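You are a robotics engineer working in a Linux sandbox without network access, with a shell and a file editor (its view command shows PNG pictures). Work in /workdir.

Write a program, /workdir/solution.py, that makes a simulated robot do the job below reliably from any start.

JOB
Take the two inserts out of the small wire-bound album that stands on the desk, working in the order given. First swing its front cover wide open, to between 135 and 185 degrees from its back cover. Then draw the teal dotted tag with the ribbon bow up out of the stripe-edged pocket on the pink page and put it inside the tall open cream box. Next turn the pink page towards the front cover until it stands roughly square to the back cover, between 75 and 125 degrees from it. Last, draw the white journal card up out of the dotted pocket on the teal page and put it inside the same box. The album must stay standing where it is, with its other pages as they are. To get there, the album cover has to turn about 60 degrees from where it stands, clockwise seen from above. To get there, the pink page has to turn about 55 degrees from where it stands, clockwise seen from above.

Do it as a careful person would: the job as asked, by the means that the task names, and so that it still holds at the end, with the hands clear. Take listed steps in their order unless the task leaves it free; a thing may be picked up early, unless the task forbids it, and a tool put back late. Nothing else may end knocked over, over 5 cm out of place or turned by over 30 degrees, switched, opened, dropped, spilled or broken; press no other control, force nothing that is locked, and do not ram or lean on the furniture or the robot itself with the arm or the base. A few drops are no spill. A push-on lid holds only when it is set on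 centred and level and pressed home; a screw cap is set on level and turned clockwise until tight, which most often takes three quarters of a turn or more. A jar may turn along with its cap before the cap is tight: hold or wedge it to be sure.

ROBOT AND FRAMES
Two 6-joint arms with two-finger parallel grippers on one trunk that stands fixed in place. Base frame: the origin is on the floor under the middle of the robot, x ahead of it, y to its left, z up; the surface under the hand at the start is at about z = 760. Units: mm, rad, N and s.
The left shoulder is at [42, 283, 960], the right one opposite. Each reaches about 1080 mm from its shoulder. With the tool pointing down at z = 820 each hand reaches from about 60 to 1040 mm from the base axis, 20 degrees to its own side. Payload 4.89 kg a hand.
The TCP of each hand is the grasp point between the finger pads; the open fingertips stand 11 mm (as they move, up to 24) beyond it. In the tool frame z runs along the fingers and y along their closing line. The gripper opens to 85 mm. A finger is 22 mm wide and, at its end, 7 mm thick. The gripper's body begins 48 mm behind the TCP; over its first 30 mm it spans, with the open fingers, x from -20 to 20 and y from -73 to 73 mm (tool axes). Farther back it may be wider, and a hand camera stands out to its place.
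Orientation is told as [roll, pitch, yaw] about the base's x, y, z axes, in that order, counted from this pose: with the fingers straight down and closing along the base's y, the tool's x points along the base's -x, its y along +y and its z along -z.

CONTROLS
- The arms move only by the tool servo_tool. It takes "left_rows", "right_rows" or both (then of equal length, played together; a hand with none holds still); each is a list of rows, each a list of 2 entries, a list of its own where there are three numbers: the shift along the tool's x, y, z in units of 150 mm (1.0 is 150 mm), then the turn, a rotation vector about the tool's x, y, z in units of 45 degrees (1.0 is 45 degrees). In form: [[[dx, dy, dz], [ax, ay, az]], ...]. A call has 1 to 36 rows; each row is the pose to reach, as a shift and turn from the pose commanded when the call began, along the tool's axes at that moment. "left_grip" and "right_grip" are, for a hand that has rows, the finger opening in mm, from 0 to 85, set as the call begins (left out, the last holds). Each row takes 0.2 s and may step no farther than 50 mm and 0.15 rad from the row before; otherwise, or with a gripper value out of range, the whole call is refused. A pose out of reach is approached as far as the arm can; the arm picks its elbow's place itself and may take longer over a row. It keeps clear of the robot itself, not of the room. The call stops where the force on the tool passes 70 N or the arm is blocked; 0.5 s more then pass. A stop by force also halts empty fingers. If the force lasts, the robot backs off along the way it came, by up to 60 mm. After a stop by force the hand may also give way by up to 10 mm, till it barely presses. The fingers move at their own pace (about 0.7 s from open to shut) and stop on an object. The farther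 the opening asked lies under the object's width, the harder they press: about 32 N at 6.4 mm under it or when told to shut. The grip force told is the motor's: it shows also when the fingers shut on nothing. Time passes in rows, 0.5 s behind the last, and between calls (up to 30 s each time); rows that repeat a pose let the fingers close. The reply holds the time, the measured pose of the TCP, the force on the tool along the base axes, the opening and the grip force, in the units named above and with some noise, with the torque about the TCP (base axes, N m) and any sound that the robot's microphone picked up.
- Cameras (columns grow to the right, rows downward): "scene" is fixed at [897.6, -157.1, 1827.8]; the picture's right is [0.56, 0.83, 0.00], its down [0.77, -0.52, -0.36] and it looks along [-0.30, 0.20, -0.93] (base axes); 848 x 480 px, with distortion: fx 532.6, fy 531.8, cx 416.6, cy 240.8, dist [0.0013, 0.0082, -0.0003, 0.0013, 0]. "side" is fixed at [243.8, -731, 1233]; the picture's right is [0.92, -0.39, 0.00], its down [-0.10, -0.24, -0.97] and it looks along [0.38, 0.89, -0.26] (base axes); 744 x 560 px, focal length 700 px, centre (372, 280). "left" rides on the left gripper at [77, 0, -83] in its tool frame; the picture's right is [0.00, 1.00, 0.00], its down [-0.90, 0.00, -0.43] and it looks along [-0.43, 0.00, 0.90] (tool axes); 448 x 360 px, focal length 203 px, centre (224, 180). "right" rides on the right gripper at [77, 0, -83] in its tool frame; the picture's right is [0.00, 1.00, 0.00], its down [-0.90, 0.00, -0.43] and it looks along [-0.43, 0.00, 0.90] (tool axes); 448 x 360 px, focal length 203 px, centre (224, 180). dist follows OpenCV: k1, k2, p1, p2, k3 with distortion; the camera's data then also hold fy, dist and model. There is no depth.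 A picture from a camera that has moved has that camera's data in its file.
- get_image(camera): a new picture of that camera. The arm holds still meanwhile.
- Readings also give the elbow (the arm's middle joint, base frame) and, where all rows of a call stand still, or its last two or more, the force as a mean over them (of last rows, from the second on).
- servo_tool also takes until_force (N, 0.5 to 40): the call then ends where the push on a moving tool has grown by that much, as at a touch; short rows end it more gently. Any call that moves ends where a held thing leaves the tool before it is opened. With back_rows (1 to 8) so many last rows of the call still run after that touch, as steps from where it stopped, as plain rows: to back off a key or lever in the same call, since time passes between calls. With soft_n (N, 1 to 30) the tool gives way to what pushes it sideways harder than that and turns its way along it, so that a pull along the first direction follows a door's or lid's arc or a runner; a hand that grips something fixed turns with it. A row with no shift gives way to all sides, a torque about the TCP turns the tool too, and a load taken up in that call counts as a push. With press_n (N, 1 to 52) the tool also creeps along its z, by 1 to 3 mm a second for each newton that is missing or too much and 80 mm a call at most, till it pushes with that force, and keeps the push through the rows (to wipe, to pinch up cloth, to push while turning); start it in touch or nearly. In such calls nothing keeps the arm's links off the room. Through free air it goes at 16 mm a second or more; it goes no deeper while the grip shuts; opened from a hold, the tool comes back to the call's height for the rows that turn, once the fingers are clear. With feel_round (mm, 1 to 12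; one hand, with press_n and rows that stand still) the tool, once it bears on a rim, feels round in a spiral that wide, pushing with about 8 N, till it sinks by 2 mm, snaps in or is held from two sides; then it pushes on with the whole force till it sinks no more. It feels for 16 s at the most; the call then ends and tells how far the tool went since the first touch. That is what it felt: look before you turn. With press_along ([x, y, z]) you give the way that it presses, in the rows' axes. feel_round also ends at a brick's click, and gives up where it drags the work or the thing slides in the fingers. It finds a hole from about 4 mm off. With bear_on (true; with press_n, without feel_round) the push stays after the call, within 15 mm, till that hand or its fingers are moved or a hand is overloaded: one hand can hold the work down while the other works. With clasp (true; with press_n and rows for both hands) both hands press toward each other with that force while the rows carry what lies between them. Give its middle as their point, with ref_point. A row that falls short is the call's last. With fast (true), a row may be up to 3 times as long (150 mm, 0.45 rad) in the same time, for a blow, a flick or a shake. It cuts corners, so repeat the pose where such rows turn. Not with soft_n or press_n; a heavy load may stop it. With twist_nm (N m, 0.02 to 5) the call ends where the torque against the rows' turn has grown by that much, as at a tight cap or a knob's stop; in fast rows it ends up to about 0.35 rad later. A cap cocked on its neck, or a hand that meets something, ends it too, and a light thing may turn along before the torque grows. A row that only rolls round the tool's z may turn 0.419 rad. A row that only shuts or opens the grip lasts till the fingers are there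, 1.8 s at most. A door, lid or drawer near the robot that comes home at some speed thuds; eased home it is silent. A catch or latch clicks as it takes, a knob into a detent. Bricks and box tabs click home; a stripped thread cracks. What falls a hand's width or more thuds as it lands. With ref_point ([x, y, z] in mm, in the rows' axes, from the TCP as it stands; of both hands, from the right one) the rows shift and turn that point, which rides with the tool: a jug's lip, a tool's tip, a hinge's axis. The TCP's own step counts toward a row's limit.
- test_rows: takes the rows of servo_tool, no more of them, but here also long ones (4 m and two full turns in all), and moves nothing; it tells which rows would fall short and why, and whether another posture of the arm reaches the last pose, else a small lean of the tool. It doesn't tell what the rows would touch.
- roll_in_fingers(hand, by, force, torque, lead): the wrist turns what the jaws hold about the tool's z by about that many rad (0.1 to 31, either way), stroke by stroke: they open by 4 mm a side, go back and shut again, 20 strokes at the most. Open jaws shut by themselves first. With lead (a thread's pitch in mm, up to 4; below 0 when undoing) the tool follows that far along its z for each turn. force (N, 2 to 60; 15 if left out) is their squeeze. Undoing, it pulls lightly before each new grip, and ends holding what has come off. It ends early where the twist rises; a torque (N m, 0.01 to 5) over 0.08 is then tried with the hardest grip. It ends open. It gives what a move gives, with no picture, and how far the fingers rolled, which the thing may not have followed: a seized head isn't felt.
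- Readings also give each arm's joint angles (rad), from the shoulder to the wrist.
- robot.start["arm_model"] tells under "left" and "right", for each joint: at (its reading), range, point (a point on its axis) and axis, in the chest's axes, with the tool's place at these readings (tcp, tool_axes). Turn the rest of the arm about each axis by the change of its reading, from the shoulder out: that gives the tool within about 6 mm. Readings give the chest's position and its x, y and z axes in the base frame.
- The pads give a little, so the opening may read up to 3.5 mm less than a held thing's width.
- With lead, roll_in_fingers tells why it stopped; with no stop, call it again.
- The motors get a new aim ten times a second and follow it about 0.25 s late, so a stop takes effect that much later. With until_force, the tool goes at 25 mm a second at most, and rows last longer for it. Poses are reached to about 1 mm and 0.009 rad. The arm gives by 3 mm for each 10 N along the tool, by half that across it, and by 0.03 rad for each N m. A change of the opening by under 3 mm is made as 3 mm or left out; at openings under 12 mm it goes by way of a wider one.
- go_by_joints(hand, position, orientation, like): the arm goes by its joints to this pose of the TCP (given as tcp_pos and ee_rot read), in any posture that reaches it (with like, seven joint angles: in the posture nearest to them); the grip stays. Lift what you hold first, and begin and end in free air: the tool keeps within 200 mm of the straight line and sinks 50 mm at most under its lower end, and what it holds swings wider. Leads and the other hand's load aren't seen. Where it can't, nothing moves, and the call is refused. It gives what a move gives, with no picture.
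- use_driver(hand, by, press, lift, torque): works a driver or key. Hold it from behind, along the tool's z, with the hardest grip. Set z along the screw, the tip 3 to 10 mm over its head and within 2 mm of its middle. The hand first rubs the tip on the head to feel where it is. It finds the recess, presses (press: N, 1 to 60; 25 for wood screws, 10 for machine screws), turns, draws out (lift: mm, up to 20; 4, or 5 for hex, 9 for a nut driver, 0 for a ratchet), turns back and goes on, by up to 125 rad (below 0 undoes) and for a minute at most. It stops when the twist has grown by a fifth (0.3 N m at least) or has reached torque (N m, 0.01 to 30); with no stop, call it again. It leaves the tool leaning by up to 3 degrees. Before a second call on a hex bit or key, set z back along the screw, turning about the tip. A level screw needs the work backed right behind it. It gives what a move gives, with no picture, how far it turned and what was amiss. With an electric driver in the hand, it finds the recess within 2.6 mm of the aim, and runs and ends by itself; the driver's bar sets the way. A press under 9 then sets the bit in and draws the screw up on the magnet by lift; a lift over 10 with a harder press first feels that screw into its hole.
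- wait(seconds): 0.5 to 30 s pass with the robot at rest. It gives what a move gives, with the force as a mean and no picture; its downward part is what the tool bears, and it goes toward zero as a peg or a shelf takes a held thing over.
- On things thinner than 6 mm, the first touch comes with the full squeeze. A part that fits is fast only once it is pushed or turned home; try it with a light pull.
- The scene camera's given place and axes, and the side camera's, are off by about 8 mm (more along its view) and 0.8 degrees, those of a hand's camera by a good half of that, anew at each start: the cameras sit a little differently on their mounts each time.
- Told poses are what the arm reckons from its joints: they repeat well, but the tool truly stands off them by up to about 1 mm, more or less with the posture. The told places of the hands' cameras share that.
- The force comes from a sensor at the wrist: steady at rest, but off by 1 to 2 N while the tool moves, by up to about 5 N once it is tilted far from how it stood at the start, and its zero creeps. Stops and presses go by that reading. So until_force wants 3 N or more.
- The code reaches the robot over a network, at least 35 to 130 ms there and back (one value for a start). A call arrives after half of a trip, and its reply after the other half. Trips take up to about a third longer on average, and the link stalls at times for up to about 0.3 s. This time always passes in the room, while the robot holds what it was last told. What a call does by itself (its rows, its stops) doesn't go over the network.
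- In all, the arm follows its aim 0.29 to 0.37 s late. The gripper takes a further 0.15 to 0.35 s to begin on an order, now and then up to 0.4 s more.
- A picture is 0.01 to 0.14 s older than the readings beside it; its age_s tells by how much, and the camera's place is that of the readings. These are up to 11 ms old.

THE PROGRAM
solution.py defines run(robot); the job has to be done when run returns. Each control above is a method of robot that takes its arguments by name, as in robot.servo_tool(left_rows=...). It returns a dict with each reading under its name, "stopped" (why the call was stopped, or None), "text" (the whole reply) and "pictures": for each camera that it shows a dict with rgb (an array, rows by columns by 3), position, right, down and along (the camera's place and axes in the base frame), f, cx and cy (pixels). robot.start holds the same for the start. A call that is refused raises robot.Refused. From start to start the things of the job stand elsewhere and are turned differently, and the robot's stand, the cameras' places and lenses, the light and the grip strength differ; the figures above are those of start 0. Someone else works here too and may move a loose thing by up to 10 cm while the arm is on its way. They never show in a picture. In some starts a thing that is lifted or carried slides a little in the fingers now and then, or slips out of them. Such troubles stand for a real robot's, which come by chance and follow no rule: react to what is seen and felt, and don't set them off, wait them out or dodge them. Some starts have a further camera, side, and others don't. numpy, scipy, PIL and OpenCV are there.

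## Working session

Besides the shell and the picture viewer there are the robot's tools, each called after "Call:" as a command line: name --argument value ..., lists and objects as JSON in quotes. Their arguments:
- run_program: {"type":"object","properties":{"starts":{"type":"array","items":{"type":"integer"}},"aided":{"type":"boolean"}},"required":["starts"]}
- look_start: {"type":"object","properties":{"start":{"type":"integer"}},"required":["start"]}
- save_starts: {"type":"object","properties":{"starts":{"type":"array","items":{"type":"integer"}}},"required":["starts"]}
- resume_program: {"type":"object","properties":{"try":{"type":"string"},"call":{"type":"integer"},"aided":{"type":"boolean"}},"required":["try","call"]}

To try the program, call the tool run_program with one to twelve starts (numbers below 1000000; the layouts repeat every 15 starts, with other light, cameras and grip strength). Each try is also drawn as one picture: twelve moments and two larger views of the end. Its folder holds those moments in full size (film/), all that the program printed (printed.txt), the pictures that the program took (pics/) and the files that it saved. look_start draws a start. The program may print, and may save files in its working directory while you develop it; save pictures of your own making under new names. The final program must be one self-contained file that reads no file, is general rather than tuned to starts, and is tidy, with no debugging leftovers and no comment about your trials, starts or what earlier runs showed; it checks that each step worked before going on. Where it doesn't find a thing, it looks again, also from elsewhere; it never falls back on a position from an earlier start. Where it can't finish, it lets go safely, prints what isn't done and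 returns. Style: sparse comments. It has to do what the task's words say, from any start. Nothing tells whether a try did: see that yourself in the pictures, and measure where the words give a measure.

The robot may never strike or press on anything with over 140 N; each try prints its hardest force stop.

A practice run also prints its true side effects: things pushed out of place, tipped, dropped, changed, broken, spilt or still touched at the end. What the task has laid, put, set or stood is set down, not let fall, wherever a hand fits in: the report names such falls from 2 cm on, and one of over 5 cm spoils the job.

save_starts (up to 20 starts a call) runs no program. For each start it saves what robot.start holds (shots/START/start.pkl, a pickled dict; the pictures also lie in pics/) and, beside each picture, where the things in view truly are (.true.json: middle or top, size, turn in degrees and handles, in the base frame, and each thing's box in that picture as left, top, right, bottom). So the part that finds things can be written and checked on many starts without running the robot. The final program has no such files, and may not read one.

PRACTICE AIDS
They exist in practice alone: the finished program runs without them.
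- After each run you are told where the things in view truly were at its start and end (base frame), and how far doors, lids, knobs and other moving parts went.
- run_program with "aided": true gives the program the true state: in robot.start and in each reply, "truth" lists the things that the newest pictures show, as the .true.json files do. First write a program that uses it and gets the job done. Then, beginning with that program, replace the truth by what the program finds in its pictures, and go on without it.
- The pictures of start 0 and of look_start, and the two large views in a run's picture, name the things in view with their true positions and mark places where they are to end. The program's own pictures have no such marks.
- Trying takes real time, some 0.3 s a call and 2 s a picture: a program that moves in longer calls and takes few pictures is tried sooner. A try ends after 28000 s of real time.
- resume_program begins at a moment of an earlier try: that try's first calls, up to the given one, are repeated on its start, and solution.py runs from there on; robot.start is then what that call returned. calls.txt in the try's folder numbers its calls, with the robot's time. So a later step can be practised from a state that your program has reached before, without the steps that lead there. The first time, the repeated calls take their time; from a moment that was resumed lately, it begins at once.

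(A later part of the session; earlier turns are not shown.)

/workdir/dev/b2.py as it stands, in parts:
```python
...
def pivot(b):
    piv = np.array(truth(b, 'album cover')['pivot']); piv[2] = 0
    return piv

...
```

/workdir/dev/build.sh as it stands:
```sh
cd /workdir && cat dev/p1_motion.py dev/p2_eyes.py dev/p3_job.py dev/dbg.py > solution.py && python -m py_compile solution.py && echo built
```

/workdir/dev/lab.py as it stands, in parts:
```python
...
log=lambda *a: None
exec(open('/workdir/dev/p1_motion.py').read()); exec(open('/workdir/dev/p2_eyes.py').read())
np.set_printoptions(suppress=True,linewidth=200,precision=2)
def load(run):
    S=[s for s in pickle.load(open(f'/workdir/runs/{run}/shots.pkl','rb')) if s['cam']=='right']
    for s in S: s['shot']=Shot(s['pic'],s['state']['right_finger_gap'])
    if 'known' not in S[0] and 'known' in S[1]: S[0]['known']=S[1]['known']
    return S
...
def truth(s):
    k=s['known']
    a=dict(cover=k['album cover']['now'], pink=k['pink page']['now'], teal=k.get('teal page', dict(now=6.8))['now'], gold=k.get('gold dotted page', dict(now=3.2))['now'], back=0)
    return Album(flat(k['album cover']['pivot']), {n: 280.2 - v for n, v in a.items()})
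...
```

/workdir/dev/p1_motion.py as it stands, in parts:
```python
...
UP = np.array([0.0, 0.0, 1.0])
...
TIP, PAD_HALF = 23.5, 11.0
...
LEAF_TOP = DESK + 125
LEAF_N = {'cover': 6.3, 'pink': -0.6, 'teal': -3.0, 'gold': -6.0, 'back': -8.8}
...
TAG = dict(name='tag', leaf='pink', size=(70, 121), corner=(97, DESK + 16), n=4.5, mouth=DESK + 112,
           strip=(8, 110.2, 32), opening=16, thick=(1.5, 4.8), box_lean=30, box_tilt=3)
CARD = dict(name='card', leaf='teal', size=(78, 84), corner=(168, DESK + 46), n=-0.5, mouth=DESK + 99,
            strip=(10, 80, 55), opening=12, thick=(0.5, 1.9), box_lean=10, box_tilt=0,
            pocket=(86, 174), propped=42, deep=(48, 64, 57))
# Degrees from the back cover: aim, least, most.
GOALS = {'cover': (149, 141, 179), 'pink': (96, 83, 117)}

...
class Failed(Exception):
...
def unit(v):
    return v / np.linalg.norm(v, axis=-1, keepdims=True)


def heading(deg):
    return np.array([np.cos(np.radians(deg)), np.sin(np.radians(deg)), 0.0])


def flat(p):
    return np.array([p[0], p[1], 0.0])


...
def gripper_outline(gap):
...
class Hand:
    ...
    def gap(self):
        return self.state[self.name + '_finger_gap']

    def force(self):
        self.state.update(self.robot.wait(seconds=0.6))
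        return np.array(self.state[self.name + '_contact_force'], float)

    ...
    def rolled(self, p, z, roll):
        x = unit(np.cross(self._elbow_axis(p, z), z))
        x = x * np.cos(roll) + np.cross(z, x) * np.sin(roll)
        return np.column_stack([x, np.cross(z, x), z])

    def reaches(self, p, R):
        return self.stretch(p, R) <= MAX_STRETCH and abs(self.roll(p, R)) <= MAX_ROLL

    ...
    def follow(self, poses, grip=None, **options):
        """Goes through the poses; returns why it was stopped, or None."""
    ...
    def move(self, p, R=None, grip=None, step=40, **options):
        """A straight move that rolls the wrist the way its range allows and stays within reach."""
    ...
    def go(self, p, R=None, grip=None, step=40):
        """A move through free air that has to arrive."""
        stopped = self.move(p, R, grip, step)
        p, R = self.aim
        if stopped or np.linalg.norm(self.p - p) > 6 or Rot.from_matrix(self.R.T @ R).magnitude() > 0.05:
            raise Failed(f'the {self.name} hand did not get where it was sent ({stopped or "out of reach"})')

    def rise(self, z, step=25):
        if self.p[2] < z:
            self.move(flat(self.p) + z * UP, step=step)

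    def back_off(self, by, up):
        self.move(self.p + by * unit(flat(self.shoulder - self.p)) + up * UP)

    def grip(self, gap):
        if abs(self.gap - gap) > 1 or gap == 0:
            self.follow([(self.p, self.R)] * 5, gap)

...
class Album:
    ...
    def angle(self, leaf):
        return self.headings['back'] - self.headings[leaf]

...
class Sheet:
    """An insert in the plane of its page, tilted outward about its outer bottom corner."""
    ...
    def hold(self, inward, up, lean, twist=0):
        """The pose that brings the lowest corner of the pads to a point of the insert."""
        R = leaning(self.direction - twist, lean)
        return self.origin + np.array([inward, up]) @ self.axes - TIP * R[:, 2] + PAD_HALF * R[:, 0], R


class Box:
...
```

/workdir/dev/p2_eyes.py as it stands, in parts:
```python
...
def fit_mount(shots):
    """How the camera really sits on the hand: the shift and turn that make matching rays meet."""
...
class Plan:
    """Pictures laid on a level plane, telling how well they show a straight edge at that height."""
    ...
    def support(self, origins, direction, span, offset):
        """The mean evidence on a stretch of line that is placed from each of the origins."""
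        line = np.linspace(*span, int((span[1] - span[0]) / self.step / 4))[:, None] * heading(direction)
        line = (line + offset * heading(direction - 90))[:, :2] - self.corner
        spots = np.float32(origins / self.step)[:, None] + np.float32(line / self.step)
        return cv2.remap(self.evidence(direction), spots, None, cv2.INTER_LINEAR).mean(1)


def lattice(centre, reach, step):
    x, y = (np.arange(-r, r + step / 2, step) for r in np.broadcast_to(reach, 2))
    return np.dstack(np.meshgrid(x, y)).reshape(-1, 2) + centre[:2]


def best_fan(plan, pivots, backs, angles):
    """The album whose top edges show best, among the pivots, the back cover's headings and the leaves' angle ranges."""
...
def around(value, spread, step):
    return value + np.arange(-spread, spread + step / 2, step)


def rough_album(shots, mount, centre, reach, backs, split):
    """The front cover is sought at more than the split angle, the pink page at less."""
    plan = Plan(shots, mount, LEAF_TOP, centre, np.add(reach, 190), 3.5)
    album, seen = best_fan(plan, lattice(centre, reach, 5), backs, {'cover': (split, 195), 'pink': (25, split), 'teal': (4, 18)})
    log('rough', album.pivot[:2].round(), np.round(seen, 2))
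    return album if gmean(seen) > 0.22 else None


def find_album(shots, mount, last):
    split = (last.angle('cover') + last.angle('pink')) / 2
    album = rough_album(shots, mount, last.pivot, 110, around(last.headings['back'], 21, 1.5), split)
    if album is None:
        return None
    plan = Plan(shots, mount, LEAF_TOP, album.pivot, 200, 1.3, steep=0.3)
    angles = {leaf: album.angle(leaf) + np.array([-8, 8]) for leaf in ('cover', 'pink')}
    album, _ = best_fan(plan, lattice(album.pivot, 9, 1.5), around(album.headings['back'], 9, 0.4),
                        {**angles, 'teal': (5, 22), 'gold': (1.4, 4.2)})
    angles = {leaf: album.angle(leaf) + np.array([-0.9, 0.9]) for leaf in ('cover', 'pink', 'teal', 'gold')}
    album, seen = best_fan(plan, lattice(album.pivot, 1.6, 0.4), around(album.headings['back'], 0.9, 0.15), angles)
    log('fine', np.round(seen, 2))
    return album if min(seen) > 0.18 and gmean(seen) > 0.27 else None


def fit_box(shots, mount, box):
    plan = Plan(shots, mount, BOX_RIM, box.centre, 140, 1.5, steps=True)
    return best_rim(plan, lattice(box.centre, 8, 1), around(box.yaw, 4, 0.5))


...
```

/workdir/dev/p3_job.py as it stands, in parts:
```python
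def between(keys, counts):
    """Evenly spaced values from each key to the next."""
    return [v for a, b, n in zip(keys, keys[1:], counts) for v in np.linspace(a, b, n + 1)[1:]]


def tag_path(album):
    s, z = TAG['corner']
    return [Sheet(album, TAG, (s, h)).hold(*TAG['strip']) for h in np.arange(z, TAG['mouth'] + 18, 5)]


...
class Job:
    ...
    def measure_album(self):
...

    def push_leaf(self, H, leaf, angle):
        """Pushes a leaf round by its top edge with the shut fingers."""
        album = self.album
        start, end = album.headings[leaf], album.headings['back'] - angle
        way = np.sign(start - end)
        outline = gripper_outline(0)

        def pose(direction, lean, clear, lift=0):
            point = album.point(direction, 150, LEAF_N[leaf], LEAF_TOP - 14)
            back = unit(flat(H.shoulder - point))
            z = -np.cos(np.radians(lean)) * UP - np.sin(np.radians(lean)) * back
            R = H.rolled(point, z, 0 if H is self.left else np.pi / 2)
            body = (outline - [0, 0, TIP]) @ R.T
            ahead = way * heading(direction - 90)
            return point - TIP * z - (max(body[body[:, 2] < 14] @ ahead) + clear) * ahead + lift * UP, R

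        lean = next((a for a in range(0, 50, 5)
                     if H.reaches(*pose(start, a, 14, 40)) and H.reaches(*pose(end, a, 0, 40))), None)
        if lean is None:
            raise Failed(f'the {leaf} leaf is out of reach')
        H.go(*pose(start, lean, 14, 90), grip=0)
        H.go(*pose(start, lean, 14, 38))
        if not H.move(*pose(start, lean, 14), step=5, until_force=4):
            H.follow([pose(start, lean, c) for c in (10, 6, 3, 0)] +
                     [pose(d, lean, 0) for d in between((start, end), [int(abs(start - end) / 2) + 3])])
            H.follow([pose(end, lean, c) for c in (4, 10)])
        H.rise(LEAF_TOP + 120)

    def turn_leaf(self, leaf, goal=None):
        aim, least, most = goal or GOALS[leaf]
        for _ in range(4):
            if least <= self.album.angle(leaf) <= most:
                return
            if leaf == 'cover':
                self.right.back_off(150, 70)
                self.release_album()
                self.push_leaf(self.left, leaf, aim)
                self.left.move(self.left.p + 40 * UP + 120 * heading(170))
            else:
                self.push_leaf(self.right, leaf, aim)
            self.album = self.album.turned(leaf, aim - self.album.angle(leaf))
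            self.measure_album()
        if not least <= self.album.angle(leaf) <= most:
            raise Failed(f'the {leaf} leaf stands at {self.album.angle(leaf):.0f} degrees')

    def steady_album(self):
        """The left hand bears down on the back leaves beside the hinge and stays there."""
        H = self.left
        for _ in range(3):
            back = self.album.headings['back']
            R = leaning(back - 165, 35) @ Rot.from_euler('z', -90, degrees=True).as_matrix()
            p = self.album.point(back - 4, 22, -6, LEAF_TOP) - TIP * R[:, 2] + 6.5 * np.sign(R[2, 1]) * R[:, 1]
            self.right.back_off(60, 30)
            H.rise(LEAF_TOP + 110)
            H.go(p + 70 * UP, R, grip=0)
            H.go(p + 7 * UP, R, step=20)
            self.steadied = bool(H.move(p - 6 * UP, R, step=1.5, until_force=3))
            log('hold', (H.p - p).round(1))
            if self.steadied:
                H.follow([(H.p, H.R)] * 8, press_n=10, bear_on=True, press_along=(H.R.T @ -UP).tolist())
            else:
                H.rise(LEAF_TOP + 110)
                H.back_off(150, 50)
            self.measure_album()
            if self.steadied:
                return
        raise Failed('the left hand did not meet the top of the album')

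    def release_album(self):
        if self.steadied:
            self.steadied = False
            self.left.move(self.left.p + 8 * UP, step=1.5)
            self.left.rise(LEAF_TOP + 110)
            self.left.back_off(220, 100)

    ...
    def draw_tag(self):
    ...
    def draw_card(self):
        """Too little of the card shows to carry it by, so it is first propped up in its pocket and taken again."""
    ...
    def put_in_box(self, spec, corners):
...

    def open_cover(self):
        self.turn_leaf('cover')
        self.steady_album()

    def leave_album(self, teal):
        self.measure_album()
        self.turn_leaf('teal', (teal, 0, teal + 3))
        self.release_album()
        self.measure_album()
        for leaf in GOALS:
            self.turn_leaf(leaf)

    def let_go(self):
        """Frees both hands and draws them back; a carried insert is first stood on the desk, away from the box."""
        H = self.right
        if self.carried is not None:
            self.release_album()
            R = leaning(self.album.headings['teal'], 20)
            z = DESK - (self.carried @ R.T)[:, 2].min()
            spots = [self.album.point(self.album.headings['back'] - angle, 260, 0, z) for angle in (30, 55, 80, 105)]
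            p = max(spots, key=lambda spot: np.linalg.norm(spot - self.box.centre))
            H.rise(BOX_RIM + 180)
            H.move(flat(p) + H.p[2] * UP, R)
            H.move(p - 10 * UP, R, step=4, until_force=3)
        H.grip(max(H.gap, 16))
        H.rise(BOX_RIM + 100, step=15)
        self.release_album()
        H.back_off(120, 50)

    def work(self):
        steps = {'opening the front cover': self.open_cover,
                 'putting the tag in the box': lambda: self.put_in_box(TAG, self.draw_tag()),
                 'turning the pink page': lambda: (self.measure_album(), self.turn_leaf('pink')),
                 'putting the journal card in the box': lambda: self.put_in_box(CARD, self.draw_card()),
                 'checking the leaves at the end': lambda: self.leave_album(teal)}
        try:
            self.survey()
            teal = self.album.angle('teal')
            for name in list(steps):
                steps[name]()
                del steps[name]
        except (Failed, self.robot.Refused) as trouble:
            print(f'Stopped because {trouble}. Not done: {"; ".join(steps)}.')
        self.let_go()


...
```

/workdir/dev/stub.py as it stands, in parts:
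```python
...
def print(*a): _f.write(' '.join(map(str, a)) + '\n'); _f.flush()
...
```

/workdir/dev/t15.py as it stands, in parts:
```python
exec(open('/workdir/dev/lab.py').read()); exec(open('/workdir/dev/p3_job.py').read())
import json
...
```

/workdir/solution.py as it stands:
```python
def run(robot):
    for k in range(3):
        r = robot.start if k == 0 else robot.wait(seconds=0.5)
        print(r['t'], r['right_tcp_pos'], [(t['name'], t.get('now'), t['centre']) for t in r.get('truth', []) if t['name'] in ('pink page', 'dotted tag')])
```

```bash
cd /workdir && python - <<'E'
exec(open('/workdir/dev/lab.py').read())
for run in ['029_start37','029_start23','029_start42','029_start44']:
    S=load(run); print(run, [l.strip() for l in open(f'runs/{run}/log.txt') if l.startswith('hold')])
    for s in [S[i] for i in (11,12,14,15,20,-4) if i<len(S)]:
        st=s['state']; T={t['name']:t for t in st['truth']}
        g=lambda n,k:T.get(n,{}).get(k)
        print('  ',st['t'],st['left_tcp_pos'],st['left_contact_force'],'piv',g('album cover','pivot'),'pink',g('pink page','now'),g('pink page','centre'),g('scrapbook album','tilt'),g('scrapbook album','foot_top_z'))
print(T['pink page'])
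E
```

```text
029_start37 ['hold [-0.3  0.1 -0.6]']
   48.0 [644.8, 252.0, 1045.5] [-0.3, 0.4, 0.2] piv [877.0, 130.0, 822.0] pink 45.1 [824.0, 55.0, 820.0] 0 [760.0, 885.0]
   62.2 [881.7, 118.2, 907.0] [-1.2, -1.6, 10.3] piv [877.0, 130.0, 822.0] pink 45.0 [824.0, 55.0, 820.0] 0 [760.0, 885.0]
   65.9 [881.6, 118.2, 907.0] [-1.3, -0.5, 11.4] piv [877.0, 130.0, 822.0] pink 44.9 [825.0, 55.0, 820.0] 0 [760.0, 885.0]
   90.5 [881.4, 118.2, 907.0] [-1.1, -1.0, 10.3] piv [876.0, 129.0, 822.0] pink 18.1 [863.0, 39.0, 820.0] 1 [759.0, 886.0]
   121.3 [882.1, 118.3, 907.0] [-0.7, -0.9, 10.4] piv [876.0, 130.0, 822.0] pink 17.9 [863.0, 39.0, 820.0] 1 [759.0, 886.0]
   157.2 [881.6, 118.3, 907.0] [-1.1, -0.3, 10.9] piv [876.0, 130.0, 822.0] pink 17.1 [864.0, 39.0, 820.0] 1 [759.0, 886.0]
029_start23 ['hold [ 0.8  0.1 -2. ]']
   51.0 [645.8, 300.2, 1044.9] [0.2, -0.1, 0.2] piv [877.0, 180.0, 822.0] pink 45.0 [824.0, 105.0, 820.0] 0 [760.0, 885.0]
   65.2 [882.3, 167.4, 905.6] [2.6, -3.1, 9.5] piv [877.0, 180.0, 822.0] pink 45.0 [824.0, 105.0, 820.0] 0 [760.0, 885.0]
   67.8 [882.8, 167.5, 905.5] [0.1, -0.1, 10.2] piv [877.0, 180.0, 822.0] pink 44.8 [825.0, 105.0, 820.0] 0 [760.0, 885.0]
   90.2 [882.5, 167.4, 905.6] [1.3, -1.9, 9.4] piv [877.0, 180.0, 822.0] pink 46.7 [822.0, 107.0, 820.0] 0 [760.0, 885.0]
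   127.7 [882.8, 167.5, 905.6] [-0.3, 0.7, 10.4] piv [877.0, 180.0, 822.0] pink 46.7 [822.0, 107.0, 820.0] 0 [760.0, 885.0]
   218.5 [882.6, 167.6, 905.5] [1.8, -1.5, 10.2] piv [877.0, 180.0, 822.0] pink 95.4 [786.0, 173.0, 820.0] 0 [760.0, 885.0]
029_start42 ['hold [ 0.5  0.5 -1.5]']
   48.9 [696.2, 249.8, 1044.6] [0.9, 0.1, -1.0] piv [927.0, 130.0, 822.0] pink 45.0 [874.0, 55.0, 820.0] 0 [760.0, 885.0]
   63.8 [933.1, 116.4, 906.1] [0.4, -1.4, 9.3] piv [927.0, 130.0, 822.0] pink 45.0 [874.0, 55.0, 820.0] 0 [760.0, 885.0]
   66.4 [933.4, 116.5, 906.1] [-1.8, 0.6, 10.0] piv [927.0, 130.0, 822.0] pink 44.9 [874.0, 55.0, 820.0] 0 [760.0, 885.0]
   92.7 [933.4, 116.5, 906.1] [-1.3, 0.5, 10.1] piv [927.0, 130.0, 822.0] pink 47.5 [871.0, 57.0, 820.0] 0 [760.0, 885.0]
   123.8 [933.4, 116.5, 906.1] [-1.4, -0.1, 10.7] piv [927.0, 130.0, 822.0] pink 47.4 [871.0, 57.0, 820.0] 0 [760.0, 885.0]
   212.2 [933.3, 116.3, 906.2] [-1.3, 1.1, 9.5] piv [927.0, 129.0, 822.0] pink 95.6 [836.0, 123.0, 820.0] 0 [760.0, 885.0]
029_start44 ['hold [-0.1  0.1 -1. ]']
   48.8 [744.6, 250.5, 1044.1] [0.5, -0.4, -0.1] piv [977.0, 130.0, 822.0] pink 45.0 [924.0, 55.0, 820.0] 0 [760.0, 885.0]
   64.2 [981.5, 118.5, 906.6] [-0.5, -0.9, 9.7] piv [977.0, 130.0, 822.0] pink 45.0 [925.0, 55.0, 820.0] 0 [760.0, 885.0]
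   67.1 [981.6, 118.6, 906.6] [-0.6, -1.0, 9.7] piv [977.0, 130.0, 822.0] pink 45.0 [925.0, 55.0, 820.0] 0 [760.0, 885.0]
   91.4 [981.4, 118.5, 906.6] [-0.6, -1.0, 9.5] piv [977.0, 130.0, 822.0] pink 47.5 [921.0, 58.0, 820.0] 0 [760.0, 885.0]
   126.6 [981.6, 118.5, 906.6] [-0.5, -0.7, 9.8] piv [977.0, 130.0, 822.0] pink 47.4 [922.0, 58.0, 820.0] 0 [760.0, 885.0]
   245.0 [982.0, 118.8, 906.5] [-0.1, -1.0, 9.3] piv [977.0, 130.0, 822.0] pink 95.7 [886.0, 123.0, 820.0] 0 [760.0, 885.0]
{'name': 'pink page', 'centre': [886.0, 123.0, 820.0], 'handles': [[789.0, 113.0, 866.0]], 'moves': 'turns', 'axis': [0.0, 0.0, -1.0], 'pivot': [977.0, 130.0, 822.0], 'now': 95.7, 'shut_open': [0.0, 186.0]}
```

```bash
cd /workdir && cat dev/p1_motion.py > solution.py && cat >> solution.py <<'E'
def run(robot):
    st = dict(robot.start); H = Hand(robot, st, 'right')
    p0, R = H.p, H.R; f0 = np.array(st['right_contact_force'])
    for h in range(10, 125, 10):
        H.follow([(p0 + (h - 5) * UP, R), (p0 + h * UP, R)])
        T = {t['name']: t for t in st['truth']}
        a = T.get('scrapbook album', {})
        f = np.array(st['right_contact_force']) - f0
        print(h, np.round([f @ heading(235), f @ heading(145), f[2]], 1), st['left_contact_force'], T['pink page']['now'], T['pink page']['centre'], T['dotted tag']['centre'], a.get('foot_top_z'))
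E
```

```text
(no output)
```

Call:
resume_program --try "029_start37" --call 50 --aided true

```text
start 37: the program ran to its end; ended at 93 s after 12 calls; force stops 0; side effects: album is still touched; album gold is still touched; album teal is still touched; album pink is still touched; dotted tag is still touched; picture: runs/031_start37/film.png
truly, at the start (base frame, mm): album cover middle [776.0, 135.0, 822.0], turned to 100.0 degrees (shut 0.0, open 194.0); dotted tag middle [840.0, 81.0, 840.0], turned -125.0 degrees; photo box middle [461.0, -75.0, 848.0], turned 89.0 degrees; pink page middle [825.0, 56.0, 820.0], turned to 45.0 degrees (shut 0.0, open 186.0); journal card middle [887.0, 1.0, 848.0], turned -86.0 degrees; lamp shade middle [900.0, 434.0, 1289.0], turned to 0.0 degrees (shut 0.0, open 360.0)
truly, at the end (base frame, mm): album cover middle [819.0, 215.0, 823.0], turned to 153.8 degrees (shut 0.0, open 194.0); dotted tag middle [839.0, 81.0, 960.0], turned -126.0 degrees; photo box middle [461.0, -75.0, 848.0], turned 89.0 degrees; pink page middle [863.0, 39.0, 820.0], turned to 17.9 degrees (shut 0.0, open 186.0); journal card middle [887.0, 1.0, 848.0], turned -86.0 degrees; scrapbook album middle [893.0, 38.0, 823.0], turned -90.0 degrees; gold dotted page middle [895.0, 34.0, 826.0], turned to 2.8 degrees (shut 0.0, open 178.0); teal page middle [886.0, 32.0, 824.0], turned to 6.5 degrees (shut 0.0, open 182.0); scrapbook layout middle [1005.0, -85.0, 913.0], turned -90.0 degrees; purple drawer middle [1171.0, 173.0, 908.0], slid to 0.0 (shut 0.0, open 240.0); lamp button middle [876.0, 393.0, 789.0], slid to -0.0 (shut 0.0, open 4.0); twine drawer middle [1171.0, 11.0, 908.0], slid to 0.0 (shut 0.0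, open 240.0); white drawer middle [1171.0, 173.0, 808.0], slid to 0.0 (shut 0.0, open 240.0); yellow drawer middle [1171.0, 173.0, 1009.0], slid to 0.0 (shut 0.0, open 240.0); metal table lamp middle [900.0, 434.0, 1081.0], turned -90.0 degrees; pencil middle [1100.0, 80.0, 1194.0], turned -84.0 degrees
truly, parts that move: album cover turns from 0 (shut) to 194 (open) degrees: 100 at the start, 100 to 153.8 on the way, 153.8 at the end; pink page turns from 0 (shut) to 186 (open) degrees: 45 at the start, 17.9 to 47.5 on the way, 17.9 at the end; lamp shade turns from 0 (shut) to 360 (open) degrees: 0 at the start, 0 to 0 on the way, 0 at the end; teal page turns from 0 (shut) to 182 (open) degrees: 6.8 at the start, 6.5 to 6.8 on the way, 6.5 at the end; gold dotted page turns from 0 (shut) to 178 (open) degrees: 3.2 at the start, 2.8 to 3.2 on the way, 2.8 at the end; gold drawer slides from 0 (shut) to 240 (open) mm: 0 at the start, 0 to 0 on the way, 0 at the end; buttons drawer slides from 0 (shut) to 240 (open) mm: 0 at the start, 0 to 0 on the way, 0 at the end; clips drawer slides from 0 (shut) to 240 (open) mm: -0 at the start, -0 to -0 on the way, -0 at the end
10 [ 1.5  0.  -0.1] [-1.2, -1.1, 9.4] 46.9 [821.0, 57.0, 821.0] [837.0, 82.0, 851.0] [759.0, 886.0]
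20 [ 1.3 -0.2 -0.9] [-1.3, -0.7, 10.3] 46.5 [821.0, 56.0, 822.0] [838.0, 81.0, 860.0] [759.0, 886.0]
30 [ 1.2 -0.1 -0.8] [-1.0, -0.8, 10.6] 47.1 [820.0, 57.0, 822.0] [837.0, 81.0, 870.0] [759.0, 886.0]
40 [ 1.4 -0.3 -0.5] [-1.4, -0.6, 10.7] 47.2 [820.0, 57.0, 821.0] [838.0, 82.0, 879.0] [759.0, 886.0]
50 [ 1.  -0.2 -0.6] [-1.2, -0.8, 10.6] 46.5 [821.0, 56.0, 821.0] [838.0, 81.0, 890.0] [759.0, 886.0]
60 [ 1.4 -0.3 -0.8] [-1.0, -0.7, 10.5] 46.9 [821.0, 57.0, 821.0] [838.0, 81.0, 900.0] [759.0, 886.0]
70 [ 1.  -0.2 -0.9] [-1.3, -0.9, 10.4] 47.1 [820.0, 57.0, 821.0] [838.0, 81.0, 911.0] [759.0, 886.0]
80 [ 1.1 -0.  -0.2] [-1.2, -0.5, 10.9] 47.2 [820.0, 57.0, 821.0] [838.0, 82.0, 919.0] [759.0, 886.0]
90 [ 1.1  0.1 -1. ] [-1.2, -0.7, 10.5] 46.5 [821.0, 56.0, 821.0] [839.0, 81.0, 930.0] [759.0, 886.0]
100 [ 1.1  0.2 -0.9] [-1.5, -0.6, 10.6] 47.5 [820.0, 57.0, 821.0] [838.0, 82.0, 940.0] [759.0, 886.0]
110 [ 1.7 -0.5 -0.6] [-1.1, -0.4, 10.1] 39.4 [831.0, 50.0, 821.0] [838.0, 81.0, 950.0] [759.0, 886.0]
120 [ 1.2  0.3 -1. ] [-1.1, -0.8, 10.6] 17.9 [863.0, 39.0, 820.0] [839.0, 81.0, 960.0] [759.0, 886.0]
```

```bash
cd /workdir && cat dev/p1_motion.py > solution.py && cat >> solution.py <<'E'
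def run(robot):
    st = dict(robot.start); H = Hand(robot, st, 'right')
    f0 = H.force()
    def show(h):
        T = {t['name']: t for t in st['truth']}
        a = T.get('scrapbook album', {})
        f = np.array(st['right_contact_force']) - f0
        print(h, H.p, np.round([f @ heading(235), f @ heading(145), f[2]], 1), st['left_contact_force'], st['left_tcp_pos'], T['pink page']['now'], T['pink page']['centre'], T['album cover']['now'], T['dotted tag']['centre'], a.get('foot_top_z'))
    show('open'); H.grip(0); show('shut'); H.force(); show('wait')
    p0, R = H.p, H.R
    for h in range(2, 14, 2):
        H.follow([(p0 + h * UP, R)] * 3); show(h)
E
```

```text
(no output)
```

Call:
resume_program --try "029_start37" --call 47 --aided true

```text
start 37: the program ran to its end; ended at 89 s after 9 calls; force stops 0; side effects: album is still touched; album gold is still touched; album teal is still touched; dotted tag is still touched; picture: runs/032_start37/film.png
truly, at the start (base frame, mm): album cover middle [776.0, 135.0, 822.0], turned to 100.0 degrees (shut 0.0, open 194.0); dotted tag middle [840.0, 81.0, 840.0], turned -125.0 degrees; photo box middle [461.0, -75.0, 848.0], turned 89.0 degrees; pink page middle [825.0, 56.0, 820.0], turned to 45.0 degrees (shut 0.0, open 186.0); journal card middle [887.0, 1.0, 848.0], turned -86.0 degrees; lamp shade middle [900.0, 434.0, 1289.0], turned to 0.0 degrees (shut 0.0, open 360.0)
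truly, at the end (base frame, mm): album cover middle [814.0, 210.0, 822.0], turned to 149.6 degrees (shut 0.0, open 194.0); dotted tag middle [838.0, 81.0, 853.0], turned -126.0 degrees; photo box middle [461.0, -75.0, 848.0], turned 89.0 degrees; pink page middle [822.0, 57.0, 820.0], turned to 46.7 degrees (shut 0.0, open 186.0); journal card middle [888.0, 1.0, 848.0], turned -86.0 degrees; scrapbook album middle [895.0, 39.0, 823.0], turned -90.0 degrees; gold dotted page middle [896.0, 34.0, 826.0], turned to 2.8 degrees (shut 0.0, open 178.0); teal page middle [887.0, 32.0, 823.0], turned to 6.5 degrees (shut 0.0, open 182.0); scrapbook layout middle [1005.0, -85.0, 913.0], turned -90.0 degrees; purple drawer middle [1171.0, 173.0, 908.0], slid to 0.0 (shut 0.0, open 240.0); lamp button middle [876.0, 393.0, 789.0], slid to -0.0 (shut 0.0, open 4.0); twine drawer middle [1171.0, 11.0, 908.0], slid to 0.0 (shut 0.0, open 240.0); white drawer middle [1171.0, 173.0, 808.0], slid to 0.0 (shut 0.0, open 240.0); yellow drawer middle [1171.0, 173.0, 1009.0], slid to 0.0 (shut 0.0, open 240.0); metal table lamp middle [900.0, 434.0, 1081.0], turned -90.0 degrees; tickets drawer middle [1171.0, 11.0, 808.0], slid to 0.0 (shut 0.0, open 240.0)
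truly, parts that move: album cover turns from 0 (shut) to 194 (open) degrees: 100 at the start, 100 to 149.6 on the way, 149.6 at the end; pink page turns from 0 (shut) to 186 (open) degrees: 45 at the start, 44.9 to 46.9 on the way, 46.7 at the end; lamp shade turns from 0 (shut) to 360 (open) degrees: 0 at the start, 0 to 0 on the way, 0 at the end; teal page turns from 0 (shut) to 182 (open) degrees: 6.8 at the start, 6.5 to 6.8 on the way, 6.5 at the end; gold dotted page turns from 0 (shut) to 178 (open) degrees: 3.2 at the start, 2.8 to 3.2 on the way, 2.8 at the end; gold drawer slides from 0 (shut) to 240 (open) mm: 0 at the start, 0 to 0 on the way, 0 at the end; buttons drawer slides from 0 (shut) to 240 (open) mm: 0 at the start, 0 to 0 on the way, 0 at the end; clips drawer slides from 0 (shut) to 240 (open) mm: -0 at the start, -0 to -0 on the way, -0 at the end
open [821.1  57.3 912.2] [0. 0. 0.] [-1.4, -0.9, 9.1] [881.7, 118.1, 907.0] 44.9 [825.0, 55.0, 820.0] 149.5 [840.0, 80.0, 840.0] [760.0, 885.0]
shut [821.5  57.2 911.2] [-0.8  0.7 -0.4] [-1.6, -1.1, 9.3] [881.8, 118.1, 907.0] 46.8 [822.0, 57.0, 820.0] 149.5 [838.0, 82.0, 840.0] [760.0, 885.0]
wait [821.5  57.2 911.2] [-1.3  0.3 -0.3] [-1.2, -0.9, 9.0] [881.8, 118.1, 907.0] 46.8 [822.0, 57.0, 820.0] 149.5 [838.0, 82.0, 840.0] [760.0, 885.0]
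2 [821.3  56.9 912.5] [ 0.   0.  -0.5] [-1.4, -0.7, 10.4] [881.8, 118.2, 906.9] 46.9 [822.0, 57.0, 820.0] 149.6 [838.0, 81.0, 841.0] [760.0, 885.0]
4 [821.3  56.9 916.1] [ 0.   0.9 -0.8] [-1.5, -0.7, 10.4] [881.8, 118.2, 906.9] 46.8 [822.0, 57.0, 820.0] 149.6 [838.0, 81.0, 845.0] [760.0, 885.0]
6 [821.6  57.9 917.7] [-0.1  0.4 -0.9] [-1.5, -0.9, 10.4] [881.8, 118.2, 906.9] 46.9 [822.0, 57.0, 820.0] 149.6 [838.0, 82.0, 846.0] [760.0, 885.0]
8 [821.2  56.8 918.8] [-0.2  0.1 -0.7] [-1.6, -0.8, 10.4] [881.8, 118.2, 906.9] 46.6 [822.0, 57.0, 820.0] 149.6 [838.0, 81.0, 848.0] [760.0, 885.0]
10 [821.9  57.8 921.2] [-0.1  0.2 -1.6] [-1.3, -0.8, 10.3] [881.8, 118.2, 906.9] 46.8 [822.0, 57.0, 820.0] 149.6 [838.0, 82.0, 850.0] [760.0, 885.0]
12 [821.7  56.8 923.5] [-0.5  0.6 -1.2] [-1.3, -0.6, 10.4] [881.9, 118.2, 906.9] 46.7 [822.0, 57.0, 820.0] 149.6 [838.0, 81.0, 853.0] [760.0, 885.0]
```

```bash
cd /workdir && python - <<'E'
s=open('dev/p3_job.py').read()
a=s.index("    def push_leaf"); b=s.index("    def turn_leaf")
s=s[:a]+'''    def push_leaf(self, H, leaf, angle):
        """Pushes a leaf round by its top edge with the shut fingers; only their tips go into a narrow gap."""
        album = self.album
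        start, end = album.headings[leaf], album.headings['back'] - angle
        way = np.sign(start - end)
        narrow = any(0 < way * (other - start) < 28 for other in album.headings.values())
        s, depth, space = (172, 7, 4) if narrow else (150, 14, 14)
        outline = gripper_outline(0) - [0, 0, TIP]

        def section(direction, lean, roll):
            """The pushing point, the tool's axes and how far the fingers extend ahead of their tips."""
            point = album.point(direction, s, LEAF_N[leaf], LEAF_TOP - depth)
            z = -np.cos(np.radians(lean)) * UP - np.sin(np.radians(lean)) * unit(flat(H.shoulder - point))
            R = H.rolled(point, z, roll)
            body = outline @ R.T
            return point, R, body[body[:, 2] < depth] @ heading(direction - 90) * way

        def pose(direction, lean, clear, lift=0):
            roll = 0 if H is self.left else np.pi / 2
            if narrow:
                roll = min(roll + np.linspace(-1, 1, 11), key=lambda r: np.ptp(section(start, lean, r)[2]))
            point, R, ahead = section(direction, lean, roll)
            return point - TIP * R[:, 2] - (ahead.max() + clear) * way * heading(direction - 90) + lift * UP, R

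        lean = next((a for a in range(0, 60, 5)
                     if H.reaches(*pose(start, a, space, 40)) and H.reaches(*pose(end, a, 0, 40))), None)
        if lean is None:
            raise Failed(f'the {leaf} leaf is out of reach')
        log('push', leaf, 'narrow', narrow, 'lean', lean, 'roll', round(H.roll(*pose(start, lean, 0)), 2), 'width', np.ptp(section(start, lean, H.roll(*pose(start, lean, 0)))[2]).round())
        H.go(*pose(start, lean, space, 90), grip=0)
        H.go(*pose(start, lean, space, 38))
        if not H.move(*pose(start, lean, space), step=5, until_force=4):
            H.follow([pose(start, lean, c) for c in between((space, 0), [4])] +
                     [pose(d, lean, 0) for d in between((start, end), [int(abs(start - end) / 2) + 3])])
            H.follow([pose(end, lean, c) for c in between((0, space * 0.7), [2])])
        H.rise(LEAF_TOP + 120)

'''+s[b:]
s=s.replace('''    return [Sheet(album, TAG, (s, h)).hold(*TAG['strip']) for h in np.arange(z, TAG['mouth'] + 18, 5)]''',
'''    heights = [z] + between((z, z + 8, TAG['mouth'] + 14), (5, 20))
    return [Sheet(album, TAG, (s, h)).hold(*TAG['strip']) for h in heights]''')
s=s.replace("press_n=10,","press_n=14,")
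s=s.replace('''    def open_cover(self):
        self.turn_leaf('cover')
        self.steady_album()
''','''    def stow_tag(self):
        self.steady_album()
        self.put_in_box(TAG, self.draw_tag())
        self.release_album()
        self.measure_album()

    def stow_card(self):
        self.steady_album()
        self.put_in_box(CARD, self.draw_card())
        self.release_album()
        self.measure_album()
''')
a=s.index("    def leave_album"); b=s.index("    def let_go")
s=s[:a]+'''    def check_leaves(self, teal):
        self.turn_leaf('teal', (teal, 0, teal + 3))
        for leaf in GOALS:
            self.turn_leaf(leaf)

'''+s[b:]
a=s.index("        steps = {"); b=s.index("        try:\n            self.survey")
s=s[:a]+'''        steps = {'opening the front cover': lambda: self.turn_leaf('cover'),
                 'putting the tag in the box': self.stow_tag,
                 'turning the pink page': lambda: self.turn_leaf('pink'),
                 'putting the journal card in the box': self.stow_card,
                 'checking the leaves at the end': lambda: self.check_leaves(teal)}
'''+s[b:]
s=s.replace('''                self.right.back_off(150, 70)
                self.release_album()
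''','''                self.right.back_off(150, 70)
''')
open('dev/p3_job.py','w').write(s)
s=open('dev/p1_motion.py').read()
s=s.replace("'pink': (96, 83, 117)","'pink': (101, 85, 116)").replace("n=4.5,","n=4.0,")
open('dev/p1_motion.py','w').write(s)
s=open('dev/p2_eyes.py').read()
s=s.replace("{'cover': (split, 195), 'pink': (25, split), 'teal': (4, 18)}","{'cover': (split, 195), 'pink': (15, split), 'teal': (4, 12)}")
open('dev/p2_eyes.py','w').write(s)
E
grep -n "split" dev/p2_eyes.py; grep -n "'teal': (5, 22)" dev/p2_eyes.py
```

```text
139:def rough_album(shots, mount, centre, reach, backs, split):
140:    """The front cover is sought at more than the split angle, the pink page at less."""
142:    album, seen = best_fan(plan, lattice(centre, reach, 5), backs, {'cover': (split, 195), 'pink': (15, split), 'teal': (4, 12)})
148:    split = (last.angle('cover') + last.angle('pink')) / 2
149:    album = rough_album(shots, mount, last.pivot, 110, around(last.headings['back'], 21, 1.5), split)
155:                        {**angles, 'teal': (5, 22), 'gold': (1.4, 4.2)})
```

```bash
cd /workdir && python - <<'E'
s=open('dev/p2_eyes.py').read()
s=s.replace("{'cover': (split, 195), 'pink': (15, split), 'teal': (4, 12)}","{'cover': (split, 195), 'pink': (25, split), 'teal': (4, 18)}")
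a=s.index("def find_album"); b=s.index("def fit_box")
s=s[:a]+'''def leaves_in_order(plan, album):
    """The angles of the three best edges before the gold page, named by their order."""
    angles, leaves = np.arange(5, 196, 0.5), ('teal', 'pink', 'cover')
    teal, pink, cover = (np.concatenate([plan.support(album.pivot[None, :2], album.headings['back'] - a, (20, 178), LEAF_N[leaf])
                                         for a in angles]) for leaf in leaves)
    apart = angles[:, None] - angles >= 7
    below, above = apart * teal, apart.T * cover
    best = np.argmax(below.max(1) * pink * above.max(1))
    return dict(zip(leaves, angles[[below[best].argmax(), best, above[best].argmax()]]))


def find_album(shots, mount, last):
    split = (last.angle('cover') + last.angle('pink')) / 2
    album = rough_album(shots, mount, last.pivot, 110, around(last.headings['back'], 21, 1.5), split)
    if album is None:
        return None
    plan, gold = Plan(shots, mount, LEAF_TOP, album.pivot, 200, 1.3, steep=0.3), {'gold': (1, 4.2)}
    angles = {leaf: (album.angle(leaf) - 8, album.angle(leaf) + 8) for leaf in ('cover', 'pink')}
    album, _ = best_fan(plan, lattice(album.pivot, 12, 1.5), around(album.headings['back'], 9, 0.4),
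                        {**angles, 'teal': (5, 22), **gold})
    angles = {leaf: (a - 1.5, a + 1.5) for leaf, a in leaves_in_order(plan, album).items()}
    album, seen = best_fan(plan, lattice(album.pivot, 2.4, 0.4), around(album.headings['back'], 0.9, 0.15), {**angles, **gold})
    log('fine', np.round(seen, 2))
    return album if min(seen) > 0.18 and gmean(seen) > 0.27 else None


'''+s[b:]
open('dev/p2_eyes.py','w').write(s)
E
cat > dev/t16.py <<'E'
exec(open('/workdir/dev/lab.py').read())
out=[]
def log(*a): out.append(a)
for run in sys.argv[1:]:
    S=load(run); m=fit_mount([s['shot'] for s in S if s['tag'].startswith('survey')])
    M=[s for s in S if s['tag'].startswith('measure_album')]; row=[]; t=time.time()
    for i in range(0,len(M),3):
        T=truth(M[i+2]); A=find_album([s['shot'] for s in M[i:i+3]],m,Album(T.pivot,{**T.headings,'pink':235}) if T.angle('pink')<90 else T)
        row.append('None' if A is None else f"{abs(A.pivot-T.pivot).max():.1f}/{max(abs(A.headings[l]-T.headings[l]) for l in T.headings):.1f}({T.angle('teal'):.0f},{T.angle('pink'):.0f})")
    print(run,*row,f'{(time.time()-t)/len(row):.1f}s')
E
python dev/t16.py 029_start37 029_start43 029_start44 028_start19 028_start29; sh dev/build.sh
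```

```text
029_start37 1.8/0.5(7,45) 0.6/0.5(7,45) 1.4/0.6(6,18) 0.9/0.6(6,18) 1.0/0.4(5,17) 0.9/0.5(5,17) 3.1/1.1(5,17) 0.4s
029_start43 1.6/0.6(7,45) 3.1/0.7(7,45) 0.9/0.8(7,48) 0.9/0.7(7,95) 0.1/0.9(15,95) 0.5/0.8(7,95) 0.3/0.9(7,95) 0.4s
029_start44 1.3/0.3(7,45) 0.2/0.6(7,45) 1.1/0.8(6,47) 1.5/0.6(6,96) 1.5/0.6(15,96) 1.5/0.6(8,96) 1.9/0.6(8,96) 0.4s
028_start19 2.5/0.5(6,45) 4.0/0.4(6,45) 2.6/0.7(6,47) 1.6/0.8(6,95) 1.6/0.9(7,95) 1.5/0.8(7,95) 0.4s
028_start29 1.5/0.4(6,45) 1.6/0.5(6,45) 1.1/0.6(6,47) 2.6/0.8(6,96) 1.9/0.6(15,96) 1.9/0.7(7,96) 2.6/0.8(7,96) 0.4s
built
```

```bash
cd /workdir && python - <<'E' > /tmp/m.txt
exec(open('/workdir/dev/lab.py').read())
S=load('029_start37'); print(fit_mount([s['shot'] for s in S if s['tag'].startswith('survey')]).tolist())
E
cat >> solution.py <<E
def run(robot):
    J = Job(robot); J.mount = np.array($(cat /tmp/m.txt)); J.steadied = True
    J.album = Album(np.array([877., 130, 0]), dict(back=280.3, gold=277, teal=273.5, pink=235, cover=130)); J.box = Box(np.array([461., -75, 0]), 89)
    J.release_album(); J.measure_album(); J.turn_leaf('pink'); J.stow_card(); J.check_leaves(6.8); J.let_go()
E
```

```text
(no output)
```

Call:
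resume_program --try "029_start37" --call 66 --aided true

```text
start 37: the program ran to its end; ended at 260 s after 79 calls; force stops 1, the hardest at 70 N; side effects: none; picture: runs/033_start37/film.png
truly, at the start (base frame, mm): album cover middle [776.0, 135.0, 822.0], turned to 100.0 degrees (shut 0.0, open 194.0); dotted tag middle [840.0, 81.0, 840.0], turned -125.0 degrees; photo box middle [461.0, -75.0, 848.0], turned 89.0 degrees; pink page middle [825.0, 56.0, 820.0], turned to 45.0 degrees (shut 0.0, open 186.0); journal card middle [887.0, 1.0, 848.0], turned -86.0 degrees; lamp shade middle [900.0, 434.0, 1289.0], turned to 0.0 degrees (shut 0.0, open 360.0)
truly, at the end (base frame, mm): album cover middle [812.0, 212.0, 822.0], turned to 154.7 degrees (shut 0.0, open 194.0); dotted tag middle [443.0, -35.0, 766.0], turned 7.0 degrees; photo box middle [461.0, -75.0, 848.0], turned 89.0 degrees; pink page middle [778.0, 131.0, 820.0], turned to 103.8 degrees (shut 0.0, open 186.0); journal card middle [451.0, -27.0, 766.0], turned -1.0 degrees; scrapbook layout middle [1005.0, -85.0, 913.0], turned -90.0 degrees; teal page middle [885.0, 30.0, 823.0], turned to 3.9 degrees (shut 0.0, open 182.0); gold dotted page middle [894.0, 32.0, 826.0], turned to 0.3 degrees (shut 0.0, open 178.0); scrapbook album middle [889.0, 36.0, 822.0], turned -88.0 degrees; metal table lamp middle [900.0, 434.0, 1081.0], turned -90.0 degrees; lid middle [946.0, -340.0, 856.0], turned -112.0 degrees; glue stick middle [1110.0, -60.0, 1231.0], turned -90.0 degrees; lamp shade middle [900.0, 434.0, 1289.0], turned to 0.0 degrees (shut 0.0, open 360.0); glue stick cap middle [1110.0, -60.0, 1271.0], turned -90.0 degrees; pencil middle [1100.0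, 80.0, 1194.0], turned -84.0 degrees; white paint bottle middle [946.0, -340.0, 810.0], turned -112.0 degrees
truly, parts that move: album cover turns from 0 (shut) to 194 (open) degrees: 100 at the start, 100 to 155.3 on the way, 154.7 at the end; pink page turns from 0 (shut) to 186 (open) degrees: 45 at the start, 16.5 to 103.8 on the way, 103.8 at the end; lamp shade turns from 0 (shut) to 360 (open) degrees: 0 at the start, 0 to 0 on the way, 0 at the end; gold dotted page turns from 0 (shut) to 178 (open) degrees: 2.9 at the start, 0.3 to 2.9 on the way, 0.3 at the end; teal page turns from 0 (shut) to 182 (open) degrees: 6.6 at the start, 3.8 to 6.6 on the way, 3.9 at the end; purple drawer slides from 0 (shut) to 240 (open) mm: 0 at the start, 0 to 0 on the way, 0 at the end; lamp button slides from 0 (shut) to 4 (open) mm: -0 at the start, -0 to -0 on the way, -0 at the end; twine drawer slides from 0 (shut) to 240 (open) mm: 0 at the start, 0 to 0 on the way, 0 at the end
```

```bash
cd /workdir && grep -v -E "^rough|^fine" runs/033_start37/log.txt | head -24 | cut -c1-130; grep -n -i -E "stop|force" runs/033_start37/calls.txt | head; sed -n '67,100p' runs/033_start37/calls.txt | tr '\n' ';'
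```

```text
   album t 127.9 [874.9 129.9] 280.4 [  4.7  16.7 151.3   1.4]
   alberr [-0.1  0.9] [-0.3  0.   0.   0.2] lat [ 0.1 -0.1]
push pink narrow True lean 5 roll 1.96 width 20.0
   album t 155.0 [868.6 129.2] 281.9 [  4.3 103.7 155.8   1.1]
   alberr [-0.4  2.2] [1.2 1.6 1.4 1.7] lat [-0.3 -3.7]
hold [ 0.1  0.1 -0.5]
   album t 171.2 [870.1 128.5] 281.8 [  4.3 104.1 155.7   1.1]
   alberr [1.1 1.5] [1.1 1.2 1.3 1.6] lat [-0.3 -4.8]
card twist 0 give 0.0
shut 0 1.1 [-0.2  0.4 -0.4]
null -0.4
   slide card pinched t 185.1 [-26.   1.  68.] foot 806.0 tilt 0 z 908.1 gap 1.1 [0.7, 0.3, 0.0] 
   slide card propped t 190.3 [-22.  -0.  69.] foot 833.0 tilt 21 z 929.3 gap 1.1 [0.5, -1.6, 2.1] 
   slide card deep t 197.7 [-25.  -0.  43.] foot 816.0 tilt 42 z 917.3 gap 1.1 [0.3, 0.5, -0.7] 
null -0.21
   slide card lifted t 200.9 [-58.  -0.  66.] foot 815.0 tilt 44 z 953.5 gap 0.0 [0.3, 0.6, -0.2] row 9 : the held thing left the 
   slide card deep t 209.0 [-26.   0.  44.] foot 815.0 tilt 45 z 917.3 gap 1.1 [0.1, 0.7, 0.0] 
null -0.1
   slide card lifted t 213.3 [-25.  -0.  43.] foot 875.0 tilt 57 z 970.1 gap 1.1 [0.0, 0.7, -0.8] 
   slide card check t 214.8 [-26.  -0.  43.] foot 980.0 tilt 57 z 1074.6 gap 1.1 [0.5, 0.6, -1.1] 
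room 9.9 roll 0.45
rim [461. -74.] 89.0 0.57
   boxerr [0. 1.] 0.0 at [461.0, -75.0, 848.0]
   slide card check t 218.5 [-23.  -0.  49.] foot 971.0 tilt 4 z 1068.6 gap 1.1 [-0.1, -0.3, 0.2] 
67 116.3 s servo_tool;68 117.8 s servo_tool;69 120.0 s servo_tool;70 124.3 s servo_tool;71 124.4 s get_image;72 125.7 s servo_tool;73 125.8 s get_image;74 127.9 s servo_tool;75 128.0 s get_image;76 130.1 s servo_tool;77 131.3 s servo_tool;78 133.6 s servo_tool;79 141.6 s servo_tool;80 144.9 s servo_tool;81 145.9 s servo_tool;82 147.7 s servo_tool;83 148.6 s servo_tool;84 150.1 s servo_tool;85 150.2 s get_image;86 152.7 s servo_tool;87 152.8 s get_image;88 155.0 s servo_tool;89 155.1 s get_image;90 157.4 s servo_tool;91 160.4 s servo_tool;92 161.9 s servo_tool;93 164.4 s servo_tool;94 166.7 s servo_tool;95 168.2 s servo_tool;96 168.3 s get_image;97 169.8 s servo_tool;98 169.9 s get_image;99 171.2 s servo_tool;100 171.3 s get_image;
```

```bash
cd /workdir && tail -4 solution.py > /tmp/tail.py && cat >> dev/dbg.py <<'E'
_follow = Hand.follow
def follow(self, poses, grip=None, **o):
    s = _follow(self, poses, grip, **o)
    if s and 'changed by' not in s and 'left the tool' not in s:
        log('STOP', self.name, [f.function for f in inspect.stack()[1:4]], self.state['t'], self.p, self.state[self.name + '_contact_force'], s[:150])
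    return s
Hand.follow = follow
E
sh dev/build.sh && cat /tmp/tail.py | sed 's/; J.stow_card(); J.check_leaves(6.8); J.let_go()//' >> solution.py; tail -2 solution.py | cut -c1-200
```

```text
built
    J.album = Album(np.array([877., 130, 0]), dict(back=280.3, gold=277, teal=273.5, pink=235, cover=130)); J.box = Box(np.array([461., -75, 0]), 89)
    J.release_album(); J.measure_album(); J.turn_leaf('pink')
```

Call:
resume_program --try "029_start37" --call 66 --aided true

```text
start 37: the program ran to its end; ended at 153 s after 23 calls; force stops 1, the hardest at 70 N; side effects: none; picture: runs/034_start37/film.png
truly, at the start (base frame, mm): album cover middle [776.0, 135.0, 822.0], turned to 100.0 degrees (shut 0.0, open 194.0); dotted tag middle [840.0, 81.0, 840.0], turned -125.0 degrees; photo box middle [461.0, -75.0, 848.0], turned 89.0 degrees; pink page middle [825.0, 56.0, 820.0], turned to 45.0 degrees (shut 0.0, open 186.0); journal card middle [887.0, 1.0, 848.0], turned -86.0 degrees; lamp shade middle [900.0, 434.0, 1289.0], turned to 0.0 degrees (shut 0.0, open 360.0)
truly, at the end (base frame, mm): album cover middle [813.0, 212.0, 822.0], turned to 154.0 degrees (shut 0.0, open 194.0); dotted tag middle [443.0, -35.0, 766.0], turned 7.0 degrees; photo box middle [461.0, -75.0, 848.0], turned 89.0 degrees; pink page middle [779.0, 131.0, 820.0], turned to 102.8 degrees (shut 0.0, open 186.0); journal card middle [887.0, 0.0, 848.0], turned -83.0 degrees; scrapbook layout middle [1005.0, -85.0, 913.0], turned -90.0 degrees; teal page middle [885.0, 30.0, 823.0], turned to 4.0 degrees (shut 0.0, open 182.0); gold dotted page middle [893.0, 32.0, 826.0], turned to 0.9 degrees (shut 0.0, open 178.0); scrapbook album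 middle [888.0, 36.0, 822.0], turned -89.0 degrees; clips drawer middle [1171.0, 11.0, 1009.0], slid to -0.0 (shut 0.0, open 240.0); twine drawer middle [1171.0, 11.0, 908.0], slid to 0.0 (shut 0.0, open 240.0); brads drawer middle [1171.0, -152.0, 1009.0], slid to -0.0 (shut 0.0, open 240.0); lid middle [946.0, -340.0, 856.0], turned -112.0 degrees; gold drawer middle [1171.0, 11.0, 1109.0], slid to 0.0 (shut 0.0, open 240.0); pencil middle [1100.0, 80.0, 1194.0], turned -84.0 degrees; glue stick middle [1110.0, -60.0, 1231.0], turned -90.0 degrees
truly, parts that move: album cover turns from 0 (shut) to 194 (open) degrees: 100 at the start, 100 to 154 on the way, 154 at the end; pink page turns from 0 (shut) to 186 (open) degrees: 45 at the start, 16.5 to 102.8 on the way, 102.8 at the end; lamp shade turns from 0 (shut) to 360 (open) degrees: 0 at the start, 0 to 0 on the way, 0 at the end; gold dotted page turns from 0 (shut) to 178 (open) degrees: 2.8 at the start, 0.8 to 2.8 on the way, 0.9 at the end; teal page turns from 0 (shut) to 182 (open) degrees: 6.4 at the start, 4 to 6.4 on the way, 4 at the end; purple drawer slides from 0 (shut) to 240 (open) mm: 0 at the start, 0 to 0 on the way, 0 at the end; lamp button slides from 0 (shut) to 4 (open) mm: -0 at the start, -0 to -0 on the way, -0 at the end; twine drawer slides from 0 (shut) to 240 (open) mm: 0 at the start, 0 to 0 on the way, 0 at the end
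```

```bash
cd /workdir && grep -v -E "^rough|^fine" runs/034_start37/log.txt | cut -c1-300
```

```text
   album t 127.0 [874.9 129.9] 280.4 [  4.7  16.7 151.3   1.2]
   alberr [-0.1  0.9] [-0.3  0.   0.   0.2] lat [ 0.1 -0.1]
push pink narrow True lean 5 roll 1.96 width 20.0
STOP right ['move', 'view', 'view_album'] 149.0 [705.9  90.  992. ] [0.5, -0.1, 0.2] stopped in row 5 (right hand): the force on the tool passed its limit at 70 N (the readings are from after the stop); the commanded pose is now the me
   album t 153.0 [869.9 129.1] 281.0 [  4.4 102.8 154.2   1.1]
   alberr [-0.1  2.1] [0.7 0.8 0.4 0.8] lat [ 0.8 -1.4]
```

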